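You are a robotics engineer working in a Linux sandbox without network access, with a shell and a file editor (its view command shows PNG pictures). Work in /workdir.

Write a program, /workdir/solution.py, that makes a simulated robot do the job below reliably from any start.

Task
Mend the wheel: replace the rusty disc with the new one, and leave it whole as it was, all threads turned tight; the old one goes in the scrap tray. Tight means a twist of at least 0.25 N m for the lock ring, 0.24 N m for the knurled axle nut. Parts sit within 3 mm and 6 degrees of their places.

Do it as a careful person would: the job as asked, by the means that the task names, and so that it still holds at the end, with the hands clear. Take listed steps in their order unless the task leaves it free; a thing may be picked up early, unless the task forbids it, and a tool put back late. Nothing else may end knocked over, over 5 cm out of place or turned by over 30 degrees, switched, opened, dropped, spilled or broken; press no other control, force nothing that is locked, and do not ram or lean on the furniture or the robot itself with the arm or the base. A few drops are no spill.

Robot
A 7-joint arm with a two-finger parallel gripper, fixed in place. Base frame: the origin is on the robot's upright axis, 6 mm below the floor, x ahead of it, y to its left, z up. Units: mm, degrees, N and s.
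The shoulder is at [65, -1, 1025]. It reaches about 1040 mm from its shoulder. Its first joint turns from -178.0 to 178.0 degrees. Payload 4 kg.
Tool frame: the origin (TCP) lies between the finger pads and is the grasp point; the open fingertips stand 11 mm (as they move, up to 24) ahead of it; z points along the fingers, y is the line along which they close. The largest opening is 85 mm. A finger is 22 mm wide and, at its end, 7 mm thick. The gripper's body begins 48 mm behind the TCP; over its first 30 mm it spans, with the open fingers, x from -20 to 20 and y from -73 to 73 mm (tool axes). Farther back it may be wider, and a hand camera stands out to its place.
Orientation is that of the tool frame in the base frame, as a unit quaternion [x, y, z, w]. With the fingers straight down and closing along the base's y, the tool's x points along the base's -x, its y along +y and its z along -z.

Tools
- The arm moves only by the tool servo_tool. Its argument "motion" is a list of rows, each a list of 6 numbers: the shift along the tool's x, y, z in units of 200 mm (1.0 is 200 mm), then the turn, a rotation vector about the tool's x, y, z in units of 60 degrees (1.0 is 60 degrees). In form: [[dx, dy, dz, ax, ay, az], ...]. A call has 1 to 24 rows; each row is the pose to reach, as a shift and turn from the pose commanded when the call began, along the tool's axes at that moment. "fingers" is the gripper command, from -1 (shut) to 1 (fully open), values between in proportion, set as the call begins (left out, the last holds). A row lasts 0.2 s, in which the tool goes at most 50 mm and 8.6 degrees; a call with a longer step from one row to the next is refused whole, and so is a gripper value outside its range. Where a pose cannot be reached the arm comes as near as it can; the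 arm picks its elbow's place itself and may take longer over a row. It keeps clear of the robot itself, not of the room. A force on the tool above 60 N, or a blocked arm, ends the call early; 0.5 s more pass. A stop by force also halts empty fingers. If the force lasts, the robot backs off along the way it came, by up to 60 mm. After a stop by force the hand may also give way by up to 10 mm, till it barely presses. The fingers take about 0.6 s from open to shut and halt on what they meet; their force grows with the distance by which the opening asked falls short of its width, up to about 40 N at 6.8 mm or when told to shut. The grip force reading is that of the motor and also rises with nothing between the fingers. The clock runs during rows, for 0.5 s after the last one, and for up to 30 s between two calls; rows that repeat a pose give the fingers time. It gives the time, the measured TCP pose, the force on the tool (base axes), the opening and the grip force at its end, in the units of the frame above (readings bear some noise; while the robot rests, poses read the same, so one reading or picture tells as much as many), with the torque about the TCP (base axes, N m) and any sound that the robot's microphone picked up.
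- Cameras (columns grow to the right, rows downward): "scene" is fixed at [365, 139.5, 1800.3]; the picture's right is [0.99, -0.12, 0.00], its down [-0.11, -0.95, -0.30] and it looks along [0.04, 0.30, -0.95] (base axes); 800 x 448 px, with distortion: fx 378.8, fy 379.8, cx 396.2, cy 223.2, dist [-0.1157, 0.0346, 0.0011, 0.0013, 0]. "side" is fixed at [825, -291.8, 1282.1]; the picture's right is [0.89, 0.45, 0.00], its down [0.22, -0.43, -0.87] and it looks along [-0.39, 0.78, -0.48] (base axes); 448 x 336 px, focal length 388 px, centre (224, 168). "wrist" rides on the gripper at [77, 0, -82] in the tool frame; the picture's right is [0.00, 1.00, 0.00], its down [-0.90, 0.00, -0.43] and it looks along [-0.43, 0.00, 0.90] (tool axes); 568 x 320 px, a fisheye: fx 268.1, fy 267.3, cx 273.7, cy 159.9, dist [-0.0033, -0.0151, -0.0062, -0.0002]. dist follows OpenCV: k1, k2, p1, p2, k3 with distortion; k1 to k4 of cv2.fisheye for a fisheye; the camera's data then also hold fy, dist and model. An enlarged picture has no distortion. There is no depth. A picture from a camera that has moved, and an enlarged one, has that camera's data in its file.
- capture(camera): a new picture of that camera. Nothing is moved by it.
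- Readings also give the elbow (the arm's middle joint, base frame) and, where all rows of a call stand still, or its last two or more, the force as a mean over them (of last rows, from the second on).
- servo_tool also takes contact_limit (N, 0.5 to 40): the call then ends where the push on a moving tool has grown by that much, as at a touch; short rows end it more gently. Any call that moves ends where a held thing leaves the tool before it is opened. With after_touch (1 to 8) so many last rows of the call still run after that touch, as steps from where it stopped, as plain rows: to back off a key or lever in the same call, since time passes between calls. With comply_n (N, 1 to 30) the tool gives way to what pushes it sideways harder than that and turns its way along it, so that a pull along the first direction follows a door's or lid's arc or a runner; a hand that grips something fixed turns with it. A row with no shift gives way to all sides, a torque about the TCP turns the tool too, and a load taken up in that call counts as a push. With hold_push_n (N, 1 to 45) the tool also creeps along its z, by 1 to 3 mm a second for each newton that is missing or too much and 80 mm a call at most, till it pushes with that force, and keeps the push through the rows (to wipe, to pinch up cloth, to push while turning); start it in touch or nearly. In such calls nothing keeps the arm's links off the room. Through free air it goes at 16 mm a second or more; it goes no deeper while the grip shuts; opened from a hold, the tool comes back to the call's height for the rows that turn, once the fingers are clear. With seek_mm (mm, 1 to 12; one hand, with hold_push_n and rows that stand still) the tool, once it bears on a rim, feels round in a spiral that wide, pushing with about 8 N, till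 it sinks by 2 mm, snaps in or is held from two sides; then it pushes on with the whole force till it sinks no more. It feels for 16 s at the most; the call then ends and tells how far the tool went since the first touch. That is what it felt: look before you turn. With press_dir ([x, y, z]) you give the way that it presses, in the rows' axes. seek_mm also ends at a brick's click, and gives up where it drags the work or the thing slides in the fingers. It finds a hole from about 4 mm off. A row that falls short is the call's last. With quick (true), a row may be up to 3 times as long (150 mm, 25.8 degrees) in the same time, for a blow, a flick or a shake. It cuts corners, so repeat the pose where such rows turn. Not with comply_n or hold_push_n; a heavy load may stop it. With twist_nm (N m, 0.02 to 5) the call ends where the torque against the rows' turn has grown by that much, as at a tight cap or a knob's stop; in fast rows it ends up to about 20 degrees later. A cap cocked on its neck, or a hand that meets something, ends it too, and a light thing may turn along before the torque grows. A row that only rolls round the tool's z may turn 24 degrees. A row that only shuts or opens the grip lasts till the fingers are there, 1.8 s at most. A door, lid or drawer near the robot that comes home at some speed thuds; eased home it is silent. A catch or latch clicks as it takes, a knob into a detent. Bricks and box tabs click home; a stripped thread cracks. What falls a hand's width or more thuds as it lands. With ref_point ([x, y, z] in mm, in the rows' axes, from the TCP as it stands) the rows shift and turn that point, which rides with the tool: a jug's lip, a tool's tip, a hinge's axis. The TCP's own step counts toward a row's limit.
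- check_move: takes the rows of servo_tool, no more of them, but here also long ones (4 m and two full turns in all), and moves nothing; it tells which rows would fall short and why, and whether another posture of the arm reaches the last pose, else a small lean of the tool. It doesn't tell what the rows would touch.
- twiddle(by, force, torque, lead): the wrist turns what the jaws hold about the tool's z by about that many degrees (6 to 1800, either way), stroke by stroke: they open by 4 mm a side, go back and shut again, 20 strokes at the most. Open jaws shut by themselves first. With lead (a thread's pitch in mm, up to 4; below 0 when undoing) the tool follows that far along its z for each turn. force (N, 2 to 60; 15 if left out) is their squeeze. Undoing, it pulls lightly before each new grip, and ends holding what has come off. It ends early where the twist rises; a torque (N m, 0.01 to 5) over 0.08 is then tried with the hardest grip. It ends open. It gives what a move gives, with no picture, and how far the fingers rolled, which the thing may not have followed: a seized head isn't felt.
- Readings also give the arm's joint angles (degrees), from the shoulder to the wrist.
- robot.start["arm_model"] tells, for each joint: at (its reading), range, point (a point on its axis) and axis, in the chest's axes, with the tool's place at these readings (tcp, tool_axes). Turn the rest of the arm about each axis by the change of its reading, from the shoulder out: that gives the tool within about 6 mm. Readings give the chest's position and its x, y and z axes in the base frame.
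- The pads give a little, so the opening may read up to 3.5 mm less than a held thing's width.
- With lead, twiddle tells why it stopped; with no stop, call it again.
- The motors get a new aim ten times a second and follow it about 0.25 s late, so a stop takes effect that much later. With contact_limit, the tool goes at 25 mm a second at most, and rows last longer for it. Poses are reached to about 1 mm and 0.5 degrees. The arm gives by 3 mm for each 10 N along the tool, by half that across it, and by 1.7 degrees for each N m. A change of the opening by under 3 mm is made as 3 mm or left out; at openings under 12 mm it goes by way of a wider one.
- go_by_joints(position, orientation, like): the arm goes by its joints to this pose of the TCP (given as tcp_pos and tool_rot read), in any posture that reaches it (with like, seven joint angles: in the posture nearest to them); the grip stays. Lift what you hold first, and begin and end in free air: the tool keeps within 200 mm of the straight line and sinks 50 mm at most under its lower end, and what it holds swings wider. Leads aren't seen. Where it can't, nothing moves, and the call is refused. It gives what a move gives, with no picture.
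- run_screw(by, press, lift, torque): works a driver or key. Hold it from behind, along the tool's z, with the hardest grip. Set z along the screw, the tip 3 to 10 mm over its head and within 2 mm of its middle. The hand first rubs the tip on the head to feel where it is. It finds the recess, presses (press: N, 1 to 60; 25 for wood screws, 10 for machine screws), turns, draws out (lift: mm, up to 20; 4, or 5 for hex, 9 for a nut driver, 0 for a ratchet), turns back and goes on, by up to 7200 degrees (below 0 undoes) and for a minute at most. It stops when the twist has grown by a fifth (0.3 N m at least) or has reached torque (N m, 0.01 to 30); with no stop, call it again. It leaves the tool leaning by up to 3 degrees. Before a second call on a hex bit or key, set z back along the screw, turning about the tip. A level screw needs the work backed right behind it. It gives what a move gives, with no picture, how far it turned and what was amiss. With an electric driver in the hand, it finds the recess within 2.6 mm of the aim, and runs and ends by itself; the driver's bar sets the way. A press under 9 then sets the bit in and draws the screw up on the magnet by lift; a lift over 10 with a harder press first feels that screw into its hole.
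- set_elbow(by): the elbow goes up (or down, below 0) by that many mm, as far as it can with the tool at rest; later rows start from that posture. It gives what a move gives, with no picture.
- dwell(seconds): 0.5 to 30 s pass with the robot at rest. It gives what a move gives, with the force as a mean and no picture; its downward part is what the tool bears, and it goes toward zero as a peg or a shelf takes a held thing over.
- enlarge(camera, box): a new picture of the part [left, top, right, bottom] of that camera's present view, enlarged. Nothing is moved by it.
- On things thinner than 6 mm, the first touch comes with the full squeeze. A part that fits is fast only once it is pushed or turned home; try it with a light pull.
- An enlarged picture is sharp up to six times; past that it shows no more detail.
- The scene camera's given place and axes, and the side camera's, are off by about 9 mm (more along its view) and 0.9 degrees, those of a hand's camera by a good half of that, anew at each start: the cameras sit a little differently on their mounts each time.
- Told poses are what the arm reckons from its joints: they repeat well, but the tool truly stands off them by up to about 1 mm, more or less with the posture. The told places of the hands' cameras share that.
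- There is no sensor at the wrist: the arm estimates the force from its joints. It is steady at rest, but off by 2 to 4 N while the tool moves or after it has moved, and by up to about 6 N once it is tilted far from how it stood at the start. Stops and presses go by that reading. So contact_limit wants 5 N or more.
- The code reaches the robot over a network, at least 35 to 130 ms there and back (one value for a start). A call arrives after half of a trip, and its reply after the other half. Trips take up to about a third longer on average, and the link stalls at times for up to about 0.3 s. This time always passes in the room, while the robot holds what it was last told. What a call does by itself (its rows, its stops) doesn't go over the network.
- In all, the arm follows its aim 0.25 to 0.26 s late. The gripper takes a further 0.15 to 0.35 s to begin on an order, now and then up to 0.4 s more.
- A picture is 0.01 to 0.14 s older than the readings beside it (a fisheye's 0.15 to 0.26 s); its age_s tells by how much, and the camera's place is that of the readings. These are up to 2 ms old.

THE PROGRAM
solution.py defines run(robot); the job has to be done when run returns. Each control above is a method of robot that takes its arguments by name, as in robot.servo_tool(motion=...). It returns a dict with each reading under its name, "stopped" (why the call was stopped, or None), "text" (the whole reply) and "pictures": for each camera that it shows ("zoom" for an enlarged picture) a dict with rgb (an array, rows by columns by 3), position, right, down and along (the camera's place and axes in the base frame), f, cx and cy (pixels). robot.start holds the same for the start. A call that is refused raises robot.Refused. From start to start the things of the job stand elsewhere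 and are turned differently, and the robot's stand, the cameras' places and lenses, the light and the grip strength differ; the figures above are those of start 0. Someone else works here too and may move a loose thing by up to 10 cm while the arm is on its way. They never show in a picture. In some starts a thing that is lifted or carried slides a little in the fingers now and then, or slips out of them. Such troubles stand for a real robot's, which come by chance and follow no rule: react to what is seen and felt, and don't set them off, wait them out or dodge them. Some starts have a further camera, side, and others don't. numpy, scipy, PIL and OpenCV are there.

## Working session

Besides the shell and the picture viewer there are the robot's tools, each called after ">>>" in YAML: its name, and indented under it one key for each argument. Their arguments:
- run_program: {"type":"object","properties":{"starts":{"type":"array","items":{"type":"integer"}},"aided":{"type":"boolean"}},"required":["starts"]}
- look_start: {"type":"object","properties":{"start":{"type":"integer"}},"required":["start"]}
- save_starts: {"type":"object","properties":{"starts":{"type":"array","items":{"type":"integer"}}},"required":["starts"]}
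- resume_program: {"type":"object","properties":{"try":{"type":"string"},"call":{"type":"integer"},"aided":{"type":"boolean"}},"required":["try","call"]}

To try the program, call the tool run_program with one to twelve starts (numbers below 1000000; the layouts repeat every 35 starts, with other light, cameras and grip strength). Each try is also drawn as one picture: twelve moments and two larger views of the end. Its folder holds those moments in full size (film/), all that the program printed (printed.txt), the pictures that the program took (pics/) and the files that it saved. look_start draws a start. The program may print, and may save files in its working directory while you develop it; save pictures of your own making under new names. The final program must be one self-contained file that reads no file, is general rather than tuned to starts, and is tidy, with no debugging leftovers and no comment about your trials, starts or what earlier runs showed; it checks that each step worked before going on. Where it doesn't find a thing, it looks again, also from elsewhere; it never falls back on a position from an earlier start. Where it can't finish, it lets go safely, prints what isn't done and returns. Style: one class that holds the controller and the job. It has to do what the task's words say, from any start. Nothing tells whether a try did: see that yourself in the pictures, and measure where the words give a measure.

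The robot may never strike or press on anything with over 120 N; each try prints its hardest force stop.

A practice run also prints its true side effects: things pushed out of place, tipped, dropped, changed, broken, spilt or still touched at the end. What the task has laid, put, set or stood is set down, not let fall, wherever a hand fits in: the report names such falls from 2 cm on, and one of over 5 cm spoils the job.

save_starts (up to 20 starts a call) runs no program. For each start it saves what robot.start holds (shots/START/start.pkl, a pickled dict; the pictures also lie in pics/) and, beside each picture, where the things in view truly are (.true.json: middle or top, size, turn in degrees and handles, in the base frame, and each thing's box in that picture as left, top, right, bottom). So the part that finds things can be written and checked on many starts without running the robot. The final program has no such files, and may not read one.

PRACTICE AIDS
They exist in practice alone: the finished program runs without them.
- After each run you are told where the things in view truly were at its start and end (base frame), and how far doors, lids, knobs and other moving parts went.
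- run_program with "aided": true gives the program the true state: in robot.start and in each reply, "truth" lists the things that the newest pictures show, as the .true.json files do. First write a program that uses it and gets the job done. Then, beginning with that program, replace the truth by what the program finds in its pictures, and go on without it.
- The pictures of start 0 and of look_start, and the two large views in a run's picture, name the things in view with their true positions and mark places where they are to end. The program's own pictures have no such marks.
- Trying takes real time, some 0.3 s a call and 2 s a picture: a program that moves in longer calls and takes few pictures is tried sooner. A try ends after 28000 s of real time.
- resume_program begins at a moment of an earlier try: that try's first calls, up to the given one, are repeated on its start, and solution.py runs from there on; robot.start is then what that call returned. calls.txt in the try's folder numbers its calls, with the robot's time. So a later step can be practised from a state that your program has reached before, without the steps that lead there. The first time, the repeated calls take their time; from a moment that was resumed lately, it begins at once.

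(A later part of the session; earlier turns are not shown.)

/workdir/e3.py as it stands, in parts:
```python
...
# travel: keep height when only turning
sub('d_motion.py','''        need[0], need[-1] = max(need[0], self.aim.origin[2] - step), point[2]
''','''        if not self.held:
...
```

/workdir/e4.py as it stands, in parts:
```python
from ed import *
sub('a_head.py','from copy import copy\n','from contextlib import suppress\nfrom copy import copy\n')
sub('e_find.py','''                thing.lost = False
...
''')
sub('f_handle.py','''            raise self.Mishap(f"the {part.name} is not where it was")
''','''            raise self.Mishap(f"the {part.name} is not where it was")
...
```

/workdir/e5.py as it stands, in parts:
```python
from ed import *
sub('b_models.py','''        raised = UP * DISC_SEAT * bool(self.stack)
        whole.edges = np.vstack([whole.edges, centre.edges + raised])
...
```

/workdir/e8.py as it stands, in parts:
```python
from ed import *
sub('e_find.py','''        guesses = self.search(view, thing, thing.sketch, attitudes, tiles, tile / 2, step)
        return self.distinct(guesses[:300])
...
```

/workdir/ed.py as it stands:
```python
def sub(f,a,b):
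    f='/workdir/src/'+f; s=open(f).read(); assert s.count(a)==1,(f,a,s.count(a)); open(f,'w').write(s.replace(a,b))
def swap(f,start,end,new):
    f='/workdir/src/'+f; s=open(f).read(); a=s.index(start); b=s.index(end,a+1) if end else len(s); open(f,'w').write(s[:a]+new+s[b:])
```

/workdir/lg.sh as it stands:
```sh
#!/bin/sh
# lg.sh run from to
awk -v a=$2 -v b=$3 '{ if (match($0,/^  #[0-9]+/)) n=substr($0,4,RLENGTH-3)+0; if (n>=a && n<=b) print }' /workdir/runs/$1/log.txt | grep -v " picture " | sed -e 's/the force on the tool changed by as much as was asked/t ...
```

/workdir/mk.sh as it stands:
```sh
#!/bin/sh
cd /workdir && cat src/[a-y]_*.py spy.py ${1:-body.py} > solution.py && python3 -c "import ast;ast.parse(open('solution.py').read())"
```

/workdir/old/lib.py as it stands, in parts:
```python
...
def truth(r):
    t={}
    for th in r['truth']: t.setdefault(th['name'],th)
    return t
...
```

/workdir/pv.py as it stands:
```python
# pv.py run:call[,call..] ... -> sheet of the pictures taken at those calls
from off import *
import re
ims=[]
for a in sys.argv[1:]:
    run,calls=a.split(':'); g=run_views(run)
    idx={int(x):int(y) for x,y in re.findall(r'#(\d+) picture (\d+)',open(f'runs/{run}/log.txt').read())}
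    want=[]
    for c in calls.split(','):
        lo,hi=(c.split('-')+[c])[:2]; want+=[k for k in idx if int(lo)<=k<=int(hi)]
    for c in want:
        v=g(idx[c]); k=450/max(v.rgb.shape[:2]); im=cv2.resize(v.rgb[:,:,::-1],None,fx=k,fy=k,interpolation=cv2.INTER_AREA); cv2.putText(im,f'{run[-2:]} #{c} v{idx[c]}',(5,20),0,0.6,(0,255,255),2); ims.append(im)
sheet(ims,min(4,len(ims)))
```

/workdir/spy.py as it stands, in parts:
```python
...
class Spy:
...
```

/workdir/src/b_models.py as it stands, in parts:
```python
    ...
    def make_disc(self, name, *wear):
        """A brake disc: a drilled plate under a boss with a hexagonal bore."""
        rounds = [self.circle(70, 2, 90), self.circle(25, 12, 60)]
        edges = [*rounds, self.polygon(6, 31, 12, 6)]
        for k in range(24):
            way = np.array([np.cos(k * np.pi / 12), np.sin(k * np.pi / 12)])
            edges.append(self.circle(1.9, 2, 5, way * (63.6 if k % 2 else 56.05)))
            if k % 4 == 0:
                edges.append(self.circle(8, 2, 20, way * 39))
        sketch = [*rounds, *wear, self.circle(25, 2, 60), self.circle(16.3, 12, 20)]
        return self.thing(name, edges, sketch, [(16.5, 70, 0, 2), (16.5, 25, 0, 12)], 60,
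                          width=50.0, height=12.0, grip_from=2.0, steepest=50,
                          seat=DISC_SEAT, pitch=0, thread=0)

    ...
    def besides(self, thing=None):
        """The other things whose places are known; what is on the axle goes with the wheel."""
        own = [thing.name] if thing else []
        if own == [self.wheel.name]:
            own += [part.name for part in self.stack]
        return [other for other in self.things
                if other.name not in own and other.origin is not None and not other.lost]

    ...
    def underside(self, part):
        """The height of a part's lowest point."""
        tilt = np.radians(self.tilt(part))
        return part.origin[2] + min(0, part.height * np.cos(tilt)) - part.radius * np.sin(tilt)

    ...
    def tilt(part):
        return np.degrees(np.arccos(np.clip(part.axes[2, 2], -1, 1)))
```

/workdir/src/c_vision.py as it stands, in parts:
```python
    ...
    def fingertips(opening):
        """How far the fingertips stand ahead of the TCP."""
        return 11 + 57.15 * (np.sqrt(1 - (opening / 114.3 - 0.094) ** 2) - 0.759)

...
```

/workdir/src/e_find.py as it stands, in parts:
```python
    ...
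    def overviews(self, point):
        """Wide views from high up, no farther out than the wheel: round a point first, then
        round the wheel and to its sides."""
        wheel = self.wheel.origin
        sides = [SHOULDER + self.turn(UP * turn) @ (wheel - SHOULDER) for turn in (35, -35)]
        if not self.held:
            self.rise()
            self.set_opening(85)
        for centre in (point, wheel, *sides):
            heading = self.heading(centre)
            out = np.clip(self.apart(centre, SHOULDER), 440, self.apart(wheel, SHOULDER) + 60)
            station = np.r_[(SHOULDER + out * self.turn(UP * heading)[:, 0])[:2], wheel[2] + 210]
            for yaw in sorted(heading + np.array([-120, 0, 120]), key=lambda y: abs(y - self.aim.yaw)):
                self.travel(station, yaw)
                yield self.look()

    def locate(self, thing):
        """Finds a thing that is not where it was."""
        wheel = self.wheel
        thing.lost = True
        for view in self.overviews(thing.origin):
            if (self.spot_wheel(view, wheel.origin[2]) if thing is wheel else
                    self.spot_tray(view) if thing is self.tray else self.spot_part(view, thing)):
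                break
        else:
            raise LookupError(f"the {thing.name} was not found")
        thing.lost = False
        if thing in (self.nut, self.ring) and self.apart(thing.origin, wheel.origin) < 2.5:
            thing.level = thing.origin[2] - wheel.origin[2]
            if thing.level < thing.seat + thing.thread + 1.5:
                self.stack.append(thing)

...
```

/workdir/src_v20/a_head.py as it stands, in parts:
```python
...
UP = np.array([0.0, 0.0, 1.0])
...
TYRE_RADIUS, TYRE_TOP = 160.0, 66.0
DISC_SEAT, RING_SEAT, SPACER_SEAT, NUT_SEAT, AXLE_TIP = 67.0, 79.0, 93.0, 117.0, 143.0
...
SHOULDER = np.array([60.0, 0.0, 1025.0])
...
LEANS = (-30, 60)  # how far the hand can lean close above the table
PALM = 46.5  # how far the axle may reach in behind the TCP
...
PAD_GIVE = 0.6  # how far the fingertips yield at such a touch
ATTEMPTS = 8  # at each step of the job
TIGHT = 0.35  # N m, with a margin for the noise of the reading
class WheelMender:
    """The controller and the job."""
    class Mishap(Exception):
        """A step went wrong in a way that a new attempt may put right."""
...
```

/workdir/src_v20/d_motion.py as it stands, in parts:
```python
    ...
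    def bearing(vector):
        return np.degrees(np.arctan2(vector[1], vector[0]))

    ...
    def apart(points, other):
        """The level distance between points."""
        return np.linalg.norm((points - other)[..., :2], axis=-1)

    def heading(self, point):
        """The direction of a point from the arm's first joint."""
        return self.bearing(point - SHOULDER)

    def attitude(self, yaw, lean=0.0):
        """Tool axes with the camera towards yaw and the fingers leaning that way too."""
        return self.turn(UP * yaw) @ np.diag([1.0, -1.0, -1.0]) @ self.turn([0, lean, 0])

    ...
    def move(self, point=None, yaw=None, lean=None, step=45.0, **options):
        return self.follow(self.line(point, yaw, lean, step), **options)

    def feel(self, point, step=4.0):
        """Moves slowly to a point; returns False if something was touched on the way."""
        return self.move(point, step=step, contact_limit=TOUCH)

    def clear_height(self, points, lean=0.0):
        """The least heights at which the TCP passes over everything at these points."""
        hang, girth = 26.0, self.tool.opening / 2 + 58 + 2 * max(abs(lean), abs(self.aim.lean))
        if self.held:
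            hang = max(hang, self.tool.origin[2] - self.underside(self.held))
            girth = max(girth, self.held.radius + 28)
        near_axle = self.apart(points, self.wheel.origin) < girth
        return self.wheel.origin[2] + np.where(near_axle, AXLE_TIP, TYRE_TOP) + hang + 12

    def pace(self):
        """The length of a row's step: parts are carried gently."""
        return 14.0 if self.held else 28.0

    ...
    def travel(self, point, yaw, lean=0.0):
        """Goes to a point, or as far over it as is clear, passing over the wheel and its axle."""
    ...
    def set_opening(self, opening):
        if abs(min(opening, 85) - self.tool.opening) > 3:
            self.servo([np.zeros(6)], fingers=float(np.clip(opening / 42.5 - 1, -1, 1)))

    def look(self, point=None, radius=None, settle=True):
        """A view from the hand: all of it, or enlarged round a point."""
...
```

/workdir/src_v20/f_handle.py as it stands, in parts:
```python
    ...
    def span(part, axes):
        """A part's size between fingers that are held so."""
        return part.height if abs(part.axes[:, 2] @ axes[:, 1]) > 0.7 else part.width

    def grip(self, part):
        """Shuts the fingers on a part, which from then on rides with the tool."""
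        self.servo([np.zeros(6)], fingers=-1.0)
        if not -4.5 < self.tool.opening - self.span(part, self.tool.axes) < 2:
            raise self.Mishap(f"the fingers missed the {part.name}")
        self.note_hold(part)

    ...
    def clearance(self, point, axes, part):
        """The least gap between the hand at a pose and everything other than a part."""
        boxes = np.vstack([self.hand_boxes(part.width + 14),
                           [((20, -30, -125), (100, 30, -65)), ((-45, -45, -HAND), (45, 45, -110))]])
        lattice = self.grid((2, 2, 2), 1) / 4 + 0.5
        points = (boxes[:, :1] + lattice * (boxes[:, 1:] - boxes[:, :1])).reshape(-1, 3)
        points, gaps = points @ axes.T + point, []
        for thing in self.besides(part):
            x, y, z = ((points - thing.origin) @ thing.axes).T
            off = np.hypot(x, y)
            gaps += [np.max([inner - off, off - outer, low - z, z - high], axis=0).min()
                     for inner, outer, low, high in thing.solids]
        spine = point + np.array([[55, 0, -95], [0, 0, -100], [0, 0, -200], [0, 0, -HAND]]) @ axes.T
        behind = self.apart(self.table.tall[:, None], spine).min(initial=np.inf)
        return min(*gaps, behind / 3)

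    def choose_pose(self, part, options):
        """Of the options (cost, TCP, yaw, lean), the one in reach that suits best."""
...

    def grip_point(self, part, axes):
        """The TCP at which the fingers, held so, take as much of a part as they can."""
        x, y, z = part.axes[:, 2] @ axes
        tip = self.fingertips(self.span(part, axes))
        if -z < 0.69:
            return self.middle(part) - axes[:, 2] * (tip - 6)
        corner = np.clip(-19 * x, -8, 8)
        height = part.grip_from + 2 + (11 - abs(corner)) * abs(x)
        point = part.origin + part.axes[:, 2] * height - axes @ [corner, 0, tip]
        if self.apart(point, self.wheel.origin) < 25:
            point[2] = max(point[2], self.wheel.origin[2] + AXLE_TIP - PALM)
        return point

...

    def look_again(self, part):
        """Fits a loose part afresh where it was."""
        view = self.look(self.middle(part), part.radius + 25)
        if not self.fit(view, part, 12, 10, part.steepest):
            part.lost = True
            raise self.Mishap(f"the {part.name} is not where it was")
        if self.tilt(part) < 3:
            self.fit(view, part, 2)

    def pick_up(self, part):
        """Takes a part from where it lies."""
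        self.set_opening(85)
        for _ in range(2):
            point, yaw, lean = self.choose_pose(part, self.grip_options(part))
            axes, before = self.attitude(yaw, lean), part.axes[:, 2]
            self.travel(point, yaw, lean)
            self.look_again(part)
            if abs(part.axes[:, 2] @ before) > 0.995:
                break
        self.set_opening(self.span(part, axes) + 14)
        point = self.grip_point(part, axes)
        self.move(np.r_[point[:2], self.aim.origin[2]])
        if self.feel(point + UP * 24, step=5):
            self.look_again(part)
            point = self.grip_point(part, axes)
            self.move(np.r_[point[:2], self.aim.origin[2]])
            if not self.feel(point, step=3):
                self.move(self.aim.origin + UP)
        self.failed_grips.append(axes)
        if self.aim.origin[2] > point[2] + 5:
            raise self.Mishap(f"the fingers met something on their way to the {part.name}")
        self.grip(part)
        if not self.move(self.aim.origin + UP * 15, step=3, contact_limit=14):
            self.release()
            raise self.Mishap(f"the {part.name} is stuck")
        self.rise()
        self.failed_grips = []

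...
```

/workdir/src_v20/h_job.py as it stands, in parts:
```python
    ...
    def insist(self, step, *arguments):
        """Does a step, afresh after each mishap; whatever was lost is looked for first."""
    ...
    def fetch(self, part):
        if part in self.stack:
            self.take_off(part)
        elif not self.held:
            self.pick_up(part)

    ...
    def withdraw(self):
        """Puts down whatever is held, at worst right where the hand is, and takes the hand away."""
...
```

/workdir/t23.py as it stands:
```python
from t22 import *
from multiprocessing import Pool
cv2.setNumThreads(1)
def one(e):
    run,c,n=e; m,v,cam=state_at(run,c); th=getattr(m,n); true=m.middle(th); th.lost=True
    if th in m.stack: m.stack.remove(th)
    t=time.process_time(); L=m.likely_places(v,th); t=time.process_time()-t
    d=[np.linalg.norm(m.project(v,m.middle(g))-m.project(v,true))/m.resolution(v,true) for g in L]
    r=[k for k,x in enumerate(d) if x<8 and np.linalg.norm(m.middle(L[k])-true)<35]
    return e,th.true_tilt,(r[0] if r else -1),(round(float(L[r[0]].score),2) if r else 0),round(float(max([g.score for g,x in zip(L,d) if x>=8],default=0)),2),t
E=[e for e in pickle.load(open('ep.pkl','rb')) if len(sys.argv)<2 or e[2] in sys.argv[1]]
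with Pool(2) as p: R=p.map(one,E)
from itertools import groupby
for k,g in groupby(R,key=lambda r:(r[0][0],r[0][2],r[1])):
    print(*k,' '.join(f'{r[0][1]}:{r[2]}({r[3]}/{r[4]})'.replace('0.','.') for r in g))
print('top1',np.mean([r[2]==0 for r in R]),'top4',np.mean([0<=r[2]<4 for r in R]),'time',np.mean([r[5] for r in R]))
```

```bash
cd /workdir && ./lg.sh 020_start15 543 600 | grep -v "fingers'\|likely" | grep -v "fit spacer 0.[0-4]" | cut -c1-125 | head -50; echo; ./lg.sh 020_start21 126 175 | grep -v "fingers': [01]\|likely" | grep -v "fit axle nut 0.[0-4]" | cut -c1-125 | head -40
```

```text
== fit spacer 0.89 [443.79 357.25 802.35] 89.7 210
== pose 142.7 [436.74 360.07 818.63] 158 -25
 #545 1022s [436.6, 360.0, 927.2] y158.2 [22.4 -8.9] F [-0.6, 1.1, -0.6] Tz -0.22 g 85.1 0.1 
== fit spacer 0.91 [443.53 357.09 801.48] 90.1 0
 #549 1025s [436.6, 360.0, 926.9] y158.2 [22.3 -8.9] F [-0.5, 1.1, -0.7] Tz -0.23 g 44.5 0.1 
 #550 1030s [436.8, 359.9, 842.1] y158.2 [22.3 -9. ] F [-1.1, 3.6, -0.6] Tz 0.05 g 44.5 0.1 {'contact': 8.0}
== fit spacer 0.92 [443.68 356.91 800.61] 90.6 0
 #553 1032s [436.8, 359.9, 842.1] y158.2 [22.3 -8.9] F [-1.1, 3.6, -0.6] Tz 0.06 g 44.5 0.1 
 #554 1034s [436.8, 359.6, 823.7] y158.1 [22.7 -9.2] F [-2.9, 2.5, -1.2] Tz -0.03 g 44.5 0.5 {'contact': 8.0}
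 | stopped in row 9: touch
 #555 1035s [437.1, 359.5, 824.7] y158.1 [22.7 -9.2] F [-2.9, 1.9, -2.8] Tz -0.06 g 44.5 0.0 
Trying again: the fingers met something on their way to the spacer.
 #557 1037s [436.5, 359.0, 927.4] y158.2 [22.7 -9.1] F [-1.2, 2.8, -2.6] Tz -0.12 g 58.5 0.1 
== pose 165.2 [437.98 359.2 817.48] -22 20
 #559 1043s [438.1, 358.6, 927.6] y8.1 [12.1 2. ] F [-1.1, 2.7, -1.5] Tz 0.1 g 85.1 0.0 
 #560 1045s [437.6, 359.1, 927.7] y-21.5 [18.2 -7.1] F [-1.0, 2.1, -1.9] Tz 0.01 g 85.1 0.1 
== fit spacer 0.59 [444.05 357.05 801.38] 87.4 210
Trying again: the spacer is not where it was.
 #563 1048s [455.4, 352.9, 955.6] y-78.7 [-0.1 -0.2] F [-1.8, 1.8, -2.0] Tz 0.05 g 85.1 0.0 
== fit spacer 0.56 [852.65 524.16 741.99] 39.9 210
 #570 1070s [454.8, 353.0, 955.1] y41.7 [-0.2 -0.1] F [-0.9, 2.4, -1.7] Tz -0.02 g 85.1 0.1 
== fit spacer 0.68 [689.13 213.15 766.44] 4.6 210
== pose 48.0 [689.36 212.11 780.84] -41 -5
 #574 1090s [689.3, 211.7, 848.7] y-41.3 [-3.9 3.2] F [-1.8, 1.1, -1.3] Tz -0.02 g 85.1 0.1 
Trying again: the spacer is not where it was.
 #577 1094s [655.3, 201.4, 955.7] y19.0 [0.1 0.1] F [-1.4, 1.6, -2.6] Tz 0.03 g 85.1 0.0 
== fit spacer 0.6 [702.33 199.21 761.36] 9.5 210
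 #584 1117s [655.4, 202.2, 956.1] y258.6 [0.2 0.3] F [-0.8, 0.6, -2.9] Tz -0.04 g 85.1 0.1 
== fit spacer 0.55 [701.88 199.35 751.67] 8.2 210
== fit spacer 0.5 [698.43 195.61 760.21] 4.1 210
 #591 1139s [655.1, 201.3, 955.9] y53.6 [-0.1 -0.1] F [-0.1, 2.2, -2.0] Tz -0.02 g 85.1 0.1 
 #592 1142s [655.2, 201.8, 955.8] y138.8 [0.1 0.2] F [0.4, 1.1, -1.5] Tz -0.02 g 85.1 0.0 
== fit spacer 0.55 [701.54 199.43 754.28] 9.0 210
== fit spacer 0.61 [1005.94 442.68 751.33] 33.3 210
Trying again: the place of the spacer is out of reach.
Trying again: the place of the spacer is out of reach.
Trying again: the place of the spacer is out of reach.
Stopped: the place of the spacer is out of reach. Not done: put the spacer back; screw the axle nut tight.
 #598 1158s [655.0, 202.2, 1006.2] y138.7 [-0.2 -0.2] F [-0.8, -0.2, -1.5] Tz -0.11 g 85.1 0.1 
 cpu 325.031973255 cal [ 0.46 0.62 -12.31 -0.41 -0.25 0.08]
 {'name': 'rear scooter wheel', 'centre': [527.0, 323.0, 818.0], 'size': [312.0, 312.0, 143.0], 'yaw': -52.0, 'tilt': 0, 'foo
 {'name': 'new disc', 'centre': [528.0, 323.0, 819.0], 'size': [135.0, 135.0, 12.0], 'yaw': 8.0, 'tilt': 0, 'foot_top_z': [81
 {'name': 'axle spacer', 'centre': [444.0, 357.0, 800.0], 'size': [29.0, 29.0, 24.0], 'yaw': 68.0, 'tilt': 90, 'foot_top_z': 
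 {'name': 'lock ring', 'centre': [527.0, 323.0, 831.0], 'size': [41.0, 41.0, 12.0], 'yaw': 123.0, 'tilt': 0, 'foot_top_z': [8
 {'name': 'knurled axle nut', 'centre': [702.0, 199.0, 753.0], 'size': [31.0, 31.0, 13.0], 'yaw': -15.0, 'tilt': 180, 'foot_t
 {'name': 'rusty disc', 'centre': [681.0, 5.0, 756.0], 'size': [135.0, 135.0, 12.0], 'yaw': -86.0, 'tilt': 0, 'foot_top_z': [
 {'name': 'scrap tray', 'centre': [679.0, 4.0, 760.0], 'size': [190.0, 190.0, 28.0], 'yaw': -48.0, 'tilt': 0, 'foot_top_z': [
 {'name': 'leaflet', 'centre': [818.0, 456.0, 879.0], 'size': [420.0, 193.0, 265.0], 'yaw': -50.0, 'tilt': 0, 'foot_top_z': [

 #126 213s [390.4, 531.6, 930.0] y131.2 [-0.1 0. ] F [0.4, 0.9, -0.8] Tz -0.1 g 85.1 0.0 
 #127 215s [390.8, 531.4, 958.4] y178.5 [-0.2 0.1] F [0.2, 1.2, -1.4] Tz 0.04 g 85.1 0.0 
== fit axle nut 0.55 [391.34 541.75 804.65] 36.5 210
 #134 240s [390.0, 531.6, 960.1] y58.4 [-0.1 -0.1] F [0.8, 3.0, -1.2] Tz -0.03 g 85.1 0.1 
== fit axle nut 0.65 [392.18 541.48 803.66] 36.1 210
== pose 138.9 [397.51 545.01 825.23] 34 0
 #138 264s [397.2, 545.1, 930.3] y33.6 [0.2 0.3] F [-0.1, 1.5, -0.1] Tz 0.29 g 85.1 0.1 
== fit axle nut 0.75 [391.98 541.59 802.81] 38.3 210
 #142 268s [397.2, 544.9, 930.5] y33.7 [0.2 0.3] F [-0.1, 1.5, 0.0] Tz 0.28 g 46.1 0.1 
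 #143 272s [397.5, 544.8, 848.1] y33.7 [ 0.2 -0.3] F [-0.3, 1.6, 0.1] Tz 0.16 g 46.1 0.2 {'contact': 8.0}
== fit axle nut 0.81 [392.09 541.84 802.72] 37.8 0
 #146 274s [397.3, 544.9, 848.5] y33.7 [ 0.2 -0.3] F [-0.3, 1.6, 0.1] Tz 0.17 g 46.1 0.0 
 #147 276s [396.9, 545.1, 839.6] y33.6 [ 0.2 -0.3] F [-0.9, 1.5, 1.3] Tz 0.07 g 46.4 0.1 {'contact': 8.0}
 | stopped in row 7: touch
 #148 277s [397.2, 545.0, 840.5] y33.7 [ 0.2 -0.3] F [-0.3, 2.1, 0.0] Tz 0.2 g 46.1 0.1 
Trying again: the fingers met something on their way to the axle nut.
 #150 279s [397.2, 544.8, 852.7] y33.7 [-0.2 0.3] F [0.0, 1.1, -1.8] Tz 0.08 g 59.9 0.0 
== pose 151.6 [397.57 545.08 824.4 ] 210 0
 #152 282s [397.3, 544.6, 930.9] y33.7 [-0.2 0.3] F [-0.9, -0.4, -1.6] Tz -0.05 g 85.1 0.0 
 #153 286s [398.5, 544.7, 930.3] y187.2 [-0.4 0.2] F [-0.4, 1.0, 0.2] Tz 0.14 g 85.1 0.1 
 #154 287s [398.0, 544.6, 930.3] y210.5 [-0.2 0.3] F [-0.5, 1.7, 0.2] Tz -0.05 g 85.1 0.1 
== fit axle nut 0.51 [391.65 541.83 804.67] 36.3 210
Trying again: the axle nut is not where it was.
 #157 291s [388.1, 539.6, 959.0] y178.6 [0.5 0.2] F [-0.2, 1.7, -0.2] Tz -0.04 g 85.1 0.1 
== fit axle nut 0.5 [391.67 541.9 804.54] 36.3 210
 #164 316s [389.0, 539.8, 959.7] y58.4 [-0.2 0.1] F [-0.3, 0.6, -0.8] Tz 0.13 g 85.1 0.1 
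== fit axle nut 0.62 [393.39 540.4 796.87] 18.8 210
== pose 189.7 [397.76 541.31 816.39] 203 10
 #168 341s [397.3, 541.7, 930.1] y203.5 [-9.1 -3.9] F [0.3, 0.1, 0.2] Tz 0.06 g 85.1 0.0 
== fit axle nut 0.53 [392.03 542.09 803.47] 35.8 210
Trying again: the axle nut is not where it was.
 #171 345s [393.1, 538.9, 959.6] y178.4 [ 0.1 -0.1] F [-0.7, 1.0, -0.4] Tz -0.21 g 85.1 0.1 
== fit axle nut 0.53 [391.89 541.9 804.08] 35.9 210
```

```bash
cd /workdir && grep -B7 "DROP ('rusty" runs/020_start14/log.txt | cut -c1-120; python3 pv.py 020_start14:297,311,318
```

```text
  #287 507s [529.3, 388.1, 849.4] y39.7 [-0.2 -0.1] F [-0.1, -1.2, -2.4] Tz -0.02 g 49.5 48.4 {'contact': 14}
    truth rusty disc [529.0, 389.0, 907.0] -48.0 0
  #288 508s [529.6, 388.8, 930.5] y39.7 [-0.2 -0.1] F [0.2, 1.1, -2.8] Tz -0.04 g 49.5 48.7 
== pose 0.0 [719.14 184.16 779.35] 16 0
    truth rusty disc [537.0, 380.0, 876.0] -52.0 68
  #289 510s [565.8, 349.3, 930.6] y35.2 [-0.3  0. ] F [-0.7, 1.5, 0.8] Tz 0.07 g 56.9 0.0 {'fingers': 0.33}
  #290 511s [565.7, 349.4, 930.4] y35.2 [-0.2 -0.1] F [-0.7, 1.5, 0.7] Tz 0.06 g 0.0 35.0 {'fingers': -1.0}
DROP ('rusty disc', False) [([537.0, 380.0, 876.0], 68)] wheel [529. 388. 746.]
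```

View /workdir/pics/a.png

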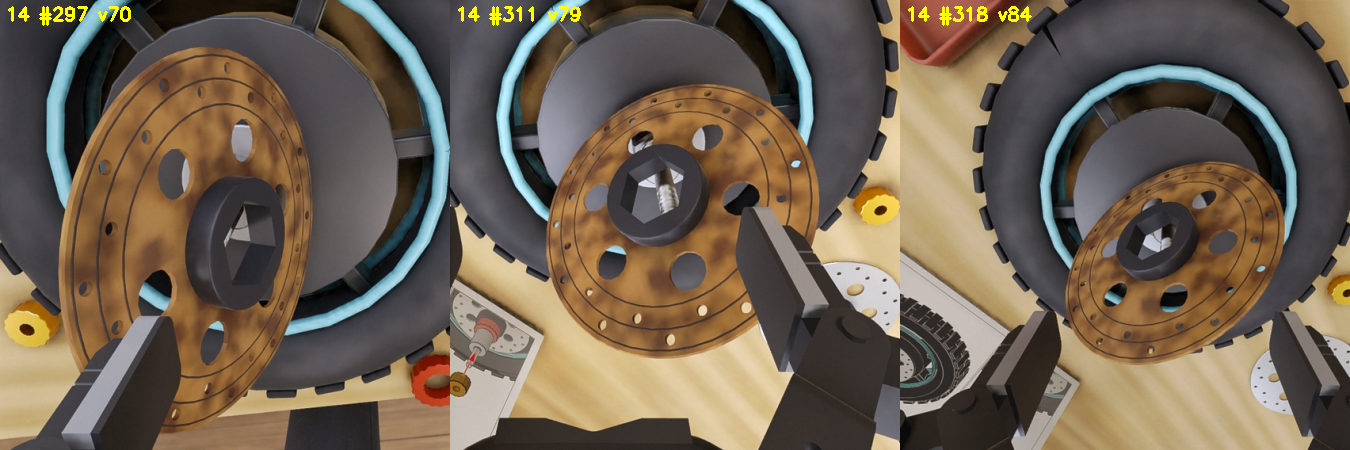

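```bash
cd /workdir && python3 - <<'E'
from ed import *
sub('b_models.py','steepest=50','steepest=75')
swap('d_motion.py','        near_axle = self.apart','    def pace','''        tops = self.wheel.origin[2] + TYRE_TOP
        for thing in self.besides(self.held):
            middle = self.middle(thing)
            near = self.apart(points, middle) < girth + thing.radius * (thing is not self.wheel)
            tops = np.maximum(tops, near * (2 * middle[2] - self.underside(thing)))
        return tops + hang + 12

''')
sub('e_find.py','wheel[2] + 210]','wheel[2] + 225]')
swap('f_handle.py','            gaps += [np.max(','        spine =','''            for inner, outer, _, high in thing.solids:
                aside = np.maximum(inner - off, off - outer)
                gaps.append(np.maximum(np.where(aside > 1, aside, -np.inf), z - high).min())
''')
sub('f_handle.py','''"""The least gap between the hand at a pose and everything other than a part."""''',
'''"""The least gap between the hand, lowered to a pose, and everything other than a part."""''')
swap('f_handle.py','    def grip_point','    def look_again','''    def grip_point(self, part, axes, shift=0.0):
        """The TCP at which the fingers, held so and shifted across their width, take as much of
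        a part as they can."""
        axis = part.axes[:, 2] * -np.sign(part.axes[:, 2] @ axes[:, 2])
        x, _, z = axis @ axes
        tip = self.fingertips(self.span(part, axes))
        if -z < 0.69:
            return self.middle(part) - axes @ [shift, 0, tip - 6]
        corner = np.clip(shift - 19 * x, -8, 8)
        height = part.grip_from + 2 + 11 * abs(x) + corner * x
        point = self.middle(part) + axis * (height - part.height / 2) - axes @ [corner, 0, tip]
        if self.apart(point, self.wheel.origin) < 25:
            point[2] = max(point[2], self.wheel.origin[2] + AXLE_TIP - PALM)
        return point

    def grip_options(self, part):
        """The ways to grip a part as it lies; the sooner it can stand upright, the cheaper."""
        level = abs(part.axes[2, 2]) > np.cos(np.radians(6))
        first = self.heading(part.origin) if level else self.bearing(part.axes[:, 2])
        for turn, lean in product(range(0, 360, 15), range(LEANS[0], LEANS[1] + 1, 5)):
            axes = self.attitude(first + turn, lean)
            x, y, z = part.axes[:, 2] @ axes
            upright = np.degrees(np.arctan2(x, -z))
            cost = 0.3 * abs(lean) + 25 * sum(np.trace(axes.T @ failed) > 2.7
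                                              for failed in self.failed_grips)
            if abs(y) < 0.27 and (part.radius < 60 or abs(upright) < 46):
                cost += (30 * (abs(upright) > 6) + 0.2 * abs(upright) + 100 * abs(y)
                         + 0.5 * abs(upright - np.clip(upright, *LEANS)))
            elif abs(y) > 0.94 and part.radius < 60:
                cost += 100
            else:
                continue
            for shift in range(-6, 7, 2):
                yield cost + shift ** 2 / 2, self.grip_point(part, axes, shift), first + turn, lean

''')
swap('f_handle.py','    def pick_up','        self.grip(part)\n        if not self.move','''    def pick_up(self, part):
        """Takes a part from where it lies."""
        self.set_opening(85)
        for _ in range(2):
            point, yaw, lean = self.choose_pose(part, self.grip_options(part))
            axes, before = self.attitude(yaw, lean), part.axes[:, 2]
            shift = point - self.grip_point(part, axes)
            self.travel(point, yaw, lean)
            self.failed_grips.append(axes)
            self.look_again(part)
            if part.axes[:, 2] @ before > 0.995:
                break
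        self.set_opening(self.span(part, axes) + 12)
        point = self.grip_point(part, axes) + shift
        self.move(np.r_[point[:2], self.aim.origin[2]])
        if self.feel(point + UP * 24, step=5):
            self.look_again(part)
            point = self.grip_point(part, axes) + shift
            self.move(np.r_[point[:2], self.aim.origin[2]])
            if not self.feel(point, step=3):
                self.move(self.aim.origin + UP)
        if self.aim.origin[2] > point[2] + 8 - part.grip_from:
            raise self.Mishap(f"the fingers met something on their way to the {part.name}")
''')
sub('a_head.py','ATTEMPTS = 8','ATTEMPTS = 12')
E
export OMP_NUM_THREADS=1; timeout 570 python3 t23.py old_disc,new_disc; python3 t24.py old_disc
```

```text
019_start0 new_disc 0 56:0(.81/.25)
019_start10 new_disc 0 56:0(.8/.22)
019_start10 old_disc 30 227:0(.5/.27) 234:0(.45/.21)
019_start10 old_disc 28 254:0(.53/.24)
019_start10 new_disc 6 302:0(.8/.73)
019_start11 new_disc 0 56:0(.82/.28)
019_start12 new_disc 0 56:0(.82/.25)
019_start4 new_disc 0 56:0(.86/.18)
019_start4 old_disc 17 219:0(.52/.3) 226:0(.5/.29) 234:0(.5/.29) 248:-1(0/.37) 258:-1(0/.22) 267:0(.47/.26) 273:0(.43/.28) 280:0(.53/.29)
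019_start4 old_disc 0 327:0(.51/.27)
020_start14 new_disc 0 56:0(.85/.19)
020_start14 old_disc 68 295:0(.42/.36) 302:-1(0/.33) 310:0(.49/.29) 317:0(.5/.3) 324:-1(0/.33) 331:-1(0/.22) 345:0(.29/.22) 360:0(.33/.28)
020_start15 new_disc 0 56:0(.8/.19) 379:0(.77/.44)
020_start16 new_disc 0 80:0(.79/.27)
020_start17 new_disc 0 56:0(.86/.0)
020_start19 new_disc 0 56:0(.78/.28)
020_start20 new_disc 0 56:0(.78/.26)
020_start21 new_disc 0 56:0(.8/.0)
020_start22 new_disc 0 56:0(.71/.29)
020_start22 old_disc 0 259:0(.52/.22)
top1 0.8611111111111112 top4 0.8611111111111112 time 8.505399794472222
019_start0 old_disc 10 227:.97 242:.88
019_start10 old_disc 30 235:.81 239:.83 244:.87 255:.95 259:.88 264:.88
019_start4 old_disc 20 230:.93 270:.93 311:.88 316:.89
020_start14 old_disc 70 297:.30 311:.79 318:.75
15 right 1.0 right&found 0.9333333333333333 wrong&found 0.0 time 0.43770265840000006
```

```bash
cd /workdir && python3 - <<'E'
from ed import *
swap('e_find.py','        wheel = self.wheel.origin\n        sides','    def locate','''        wheel = self.wheel.origin
        height = wheel[2] + 225
        sides = [SHOULDER + self.turn(UP * turn) @ (wheel - SHOULDER) for turn in (35, -35)]
        self.travel(np.r_[self.aim.origin[:2], height], self.aim.yaw)
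        if not self.held:
            self.set_opening(85)
        for centre in (point, wheel, *sides):
            heading = self.heading(centre)
            out = np.clip(self.apart(centre, SHOULDER), 440, self.apart(wheel, SHOULDER) + 60)
            station = np.r_[(SHOULDER + out * self.turn(UP * heading)[:, 0])[:2], height]
            for turn in sorted((-120, 0, 120), key=lambda turn: abs(heading + turn - self.aim.yaw)):
                self.travel(station, heading + turn)
                yield self.look()

''')
E
cat > body_many.py <<'E'

class Dropper:
    """practice only: lets the held part go at a given row of a carry"""
    def __init__(s, spy):
        s.spy = spy; s.start = spy.start; s.Refused = spy.Refused; s.m = None; s.k = 10 ** 6; s.note = ''
        s.rng = np.random.default_rng(int(abs(np.sum(spy.start['pictures']['scene']['position'])) * 10) + SALT)
    def __getattr__(s, name): return getattr(s.spy, name)
    def true(s, part):
        t = [t for t in s.spy.truth.values() if t['name'].endswith(part.name)][0]; d = np.array(t['centre']) - s.m.wheel.origin
        return 'r%.0f z%.0f t%.0f' % (np.hypot(*d[:2]), d[2], t['tilt'])
    def servo_tool(s, **kw):
        m = s.m
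        if m and m.held and set(kw) == {'motion'}:
            rows = np.array(kw['motion']); k = s.k; s.k -= len(rows)
            if k < len(rows):
                s.k = 10 ** 6
                if k: s.spy.servo_tool(motion=rows[:k].tolist())
                a = rows[k - 1] if k else np.zeros(6); R = Rotation.from_rotvec(a[3:] * 60, degrees=True)
                rest = [np.r_[R.inv().apply(r[:3] - a[:3]), (R.inv() * Rotation.from_rotvec(r[3:] * 60, degrees=True)).as_rotvec(degrees=True) / 60].tolist() for r in rows[k:k + 4]]
                s.spy.servo_tool(motion=rest, fingers=float((m.hold.width + 7) / 42.5 - 1))
                r = dict(s.spy.servo_tool(motion=[[0] * 6], fingers=-1.0))
                s.note = s.true(m.held); print('  DROP', s.note)
                r['stopped'] = 'the held thing left the tool'
                return r
        return s.spy.servo_tool(**kw)

SALT, ORDER = 0, 'nsrnsrnsooo'
def run(robot):
    import traceback
    global print
    loud = print; tries = []
    def print(*a):
        if str(a[0]).startswith('Trying'): tries.append(a[0]); loud('  ' + a[0])
        else: loud(*a)
    spy = Spy(robot); d = Dropper(spy); m = WheelMender(d); d.m = m
    try:
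        m.insist(m.survey)
        for part in (m.nut, m.spacer, m.ring): m.insist(m.remove, part)
        gone = set()
        for c in ORDER:
            if c in gone: continue
            part = dict(n=m.nut, s=m.spacer, r=m.ring, o=m.old_disc)[c]; first = Spy.n; d.note = '-'; del tries[:]
            try:
                m.insist(m.fetch, part)
                if m.tilt(part) < 8: m.insist(lambda: (m.fetch(part), m.travel(m.wheel.origin, m.heading(m.wheel.origin))))
                d.k = int(d.rng.integers(0, 6 if c == 'o' else 13)); first = Spy.n
                m.insist(m.scrap if c == 'o' else m.remove, part); res = 'ok'
            except (m.Mishap, LookupError, robot.Refused) as e:
                res = 'FAIL ' + str(e); gone.add(c); m.withdraw(); part.lost = False; m.failed_grips = []
            print(c, '#%d' % first, d.note, '->', d.true(part), len(tries), res)
        m.withdraw()
    except Exception as e:
        print(traceback.format_exc()); print('FAILED', e)
    print('  cpu', _time.process_time(), 'cal', m.camera_error)
    pickle.dump((m.camera_error, [(t.axes, t.origin) for t in m.things]), open('state.pkl', 'wb'))
    pickle.dump(spy.views, open('views.pkl', 'wb'))
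    for t in spy.truth.values(): print('  ', t)
E
./mk.sh body_many.py
```

```text
(no output)
```

>>> run_program:
  starts: [23,24,25,28]
  aided: true

```text
start 23: the program ran to its end; ended at 777 s after 450 calls; force stops 0; side effects: none; picture: runs/021_start23/film.png
truly, at the start (base frame, mm): rear scooter wheel middle [530.0, 470.0, 816.0], turned -51.0 degrees; new disc middle [285.0, 634.0, 751.0], turned 84.0 degrees; axle spacer middle [530.0, 470.0, 850.0], turned -51.0 degrees; lock ring middle [530.0, 470.0, 830.0], turned -51.0 degrees; knurled axle nut middle [530.0, 470.0, 870.0], turned 19.0 degrees; rusty disc middle [530.0, 470.0, 818.0], turned -51.0 degrees; scrap tray top [787.0, 233.0, 749.0], turned -18.0 degrees
truly, at the end (base frame, mm): rear scooter wheel middle [530.0, 470.0, 816.0], turned -51.0 degrees; new disc middle [285.0, 634.0, 751.0], turned 84.0 degrees; axle spacer middle [315.0, 501.0, 757.0], turned -78.0 degrees; lock ring middle [519.0, 373.0, 800.0], turned 88.0 degrees; knurled axle nut middle [600.0, 255.0, 751.0], turned 147.0 degrees; rusty disc middle [789.0, 234.0, 755.0], turned -168.0 degrees; scrap tray top [787.0, 233.0, 749.0], turned -18.0 degrees; scrap tray middle [787.0, 233.0, 759.0], turned -18.0 degrees
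n #251 r207 z7 t180 -> r226 z7 t0 11 FAIL a pose was out of reach #327
s #327 - -> r217 z13 t0 11 FAIL a pose was out of reach #342
r #356 r98 z56 t144 -> r98 z56 t144 11 FAIL a pose was out of reach #380
o #393 r54 z96 t49 -> r351 z11 t0 1 ok #432
o #432 - -> r351 z11 t0 11 FAIL a pose was out of reach #447

start 24: the program ran to its end; ended at 149 s after 96 calls; force stops 0; side effects: none; picture: runs/021_start24/film.png
truly, at the start (base frame, mm): rear scooter wheel middle [467.0, 407.0, 820.0], turned -37.0 degrees; new disc middle [236.0, 598.0, 754.0], turned -88.0 degrees; axle spacer middle [467.0, 407.0, 853.0], turned -37.0 degrees; lock ring middle [467.0, 407.0, 834.0], turned 42.0 degrees; knurled axle nut middle [467.0, 407.0, 872.0], turned -37.0 degrees; rusty disc middle [467.0, 407.0, 821.0], turned -37.0 degrees; scrap tray top [767.0, 250.0, 752.0], turned -58.0 degrees
truly, at the end (base frame, mm): rear scooter wheel middle [467.0, 407.0, 820.0], turned -37.0 degrees; new disc middle [236.0, 598.0, 754.0], turned -88.0 degrees; axle spacer middle [467.0, 407.0, 853.0], turned -37.0 degrees; lock ring middle [467.0, 407.0, 834.0], turned 42.0 degrees; knurled axle nut middle [467.0, 407.0, 872.0], turned -37.0 degrees; rusty disc middle [467.0, 407.0, 821.0], turned -37.0 degrees; scrap tray top [767.0, 250.0, 752.0], turned -58.0 degrees; scrap tray middle [767.0, 250.0, 762.0], turned -58.0 degrees
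Traceback (most recent call last):
  File "solution.py", line 1340, in run
    m.insist(m.survey)
    ~~~~~~~~^^^^^^^^^^
  File "solution.py", line 1203, in insist
    return step(*arguments)
  File "solution.py", line 863, in survey
    self.locate(thing)
    ~~~~~~~~~~~^^^^^^^
  File "solution.py", line 754, in locate
    raise LookupError(f"the {thing.name} was not found")
LookupError: the scrap tray was not found
 #96
FAILED the scrap tray was not found #96

start 25: the program ran to its end; ended at 1195 s after 676 calls; force stops 0; side effects: none; picture: runs/021_start25/film.png
truly, at the start (base frame, mm): rear scooter wheel middle [429.0, 547.0, 810.0], turned -43.0 degrees; new disc middle [154.0, 776.0, 745.0], turned 11.0 degrees; axle spacer middle [429.0, 547.0, 844.0], turned -43.0 degrees; lock ring middle [429.0, 547.0, 824.0], turned -43.0 degrees; knurled axle nut middle [429.0, 547.0, 865.0], turned 177.0 degrees; rusty disc middle [429.0, 547.0, 812.0], turned -43.0 degrees; scrap tray top [675.0, 381.0, 743.0], turned -39.0 degrees
truly, at the end (base frame, mm): rear scooter wheel middle [429.0, 547.0, 810.0], turned -43.0 degrees; new disc middle [154.0, 776.0, 745.0], turned 11.0 degrees; axle spacer middle [238.0, 644.0, 751.0], turned -71.0 degrees; lock ring middle [445.0, 332.0, 745.0], turned -154.0 degrees; knurled axle nut middle [209.0, 572.0, 745.0], turned -44.0 degrees; rusty disc middle [471.0, 518.0, 835.0], turned -52.0 degrees; scrap tray top [675.0, 381.0, 743.0], turned -39.0 degrees; scrap tray middle [675.0, 381.0, 753.0], turned -39.0 degrees; leaflet middle [642.0, 774.0, 871.0], turned -38.0 degrees
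n #215 r58 z76 t0 -> r216 z7 t0 1 ok #246
s #262 r91 z60 t124 -> r214 z17 t166 3 ok #328
r #345 r276 z7 t0 -> r276 z7 t0 1 ok #383
n #400 r216 z7 t0 -> r216 z7 t0 1 ok #431
s #448 r132 z71 t180 -> r216 z13 t180 1 ok #479
r #496 r97 z56 t36 -> r215 z7 t0 1 ok #527
n #543 r197 z7 t0 -> r222 z7 t0 1 ok #579
s #595 r91 z57 t108 -> r215 z13 t180 1 ok #634
o #649 r50 z97 t51 -> r50 z97 t51 11 FAIL a pose was out of reach #673

start 28: the program ran to its end; ended at 1655 s after 870 calls; force stops 0; side effects: none; picture: runs/021_start28/film.png
truly, at the start (base frame, mm): rear scooter wheel middle [468.0, 447.0, 820.0], turned -34.0 degrees; new disc middle [244.0, 661.0, 754.0], turned -18.0 degrees; axle spacer middle [468.0, 447.0, 853.0], turned -34.0 degrees; lock ring middle [468.0, 447.0, 833.0], turned -34.0 degrees; knurled axle nut middle [468.0, 447.0, 872.0], turned -34.0 degrees; rusty disc middle [468.0, 447.0, 821.0], turned -34.0 degrees; scrap tray top [699.0, 241.0, 752.0], turned -43.0 degrees
truly, at the end (base frame, mm): rear scooter wheel middle [467.0, 447.0, 820.0], turned -34.0 degrees; new disc middle [244.0, 661.0, 754.0], turned -18.0 degrees; axle spacer middle [507.0, 232.0, 760.0], turned -166.0 degrees; lock ring middle [189.0, 537.0, 754.0], turned 122.0 degrees; knurled axle nut middle [274.0, 531.0, 755.0], turned 70.0 degrees; rusty disc middle [698.0, 241.0, 758.0], turned 4.0 degrees; scrap tray top [699.0, 241.0, 752.0], turned -43.0 degrees; scrap tray middle [699.0, 241.0, 762.0], turned -43.0 degrees; leaflet middle [757.0, 617.0, 881.0], turned -46.0 degrees
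n #232 r208 z6 t180 -> r216 z6 t0 1 ok #292
s #309 r52 z80 t0 -> r218 z11 t0 1 ok #340
r #357 r92 z61 t67 -> r294 z5 t0 1 ok #404
n #421 r92 z55 t54 -> r214 z6 t0 2 ok #468
s #504 r93 z58 t52 -> r217 z11 t0 2 ok #535
r #552 r98 z56 t157 -> r293 z5 t0 1 ok #606
n #623 r88 z54 t90 -> r211 z6 t0 1 ok #662
s #679 r111 z65 t37 -> r218 z11 t0 1 ok #710
o #725 r81 z72 t9 -> r308 z9 t0 1 ok #762
o #777 r12 z130 t69 -> r310 z9 t0 1 ok #816
o #831 r34 z112 t53 -> r308 z9 t0 1 ok #869
```

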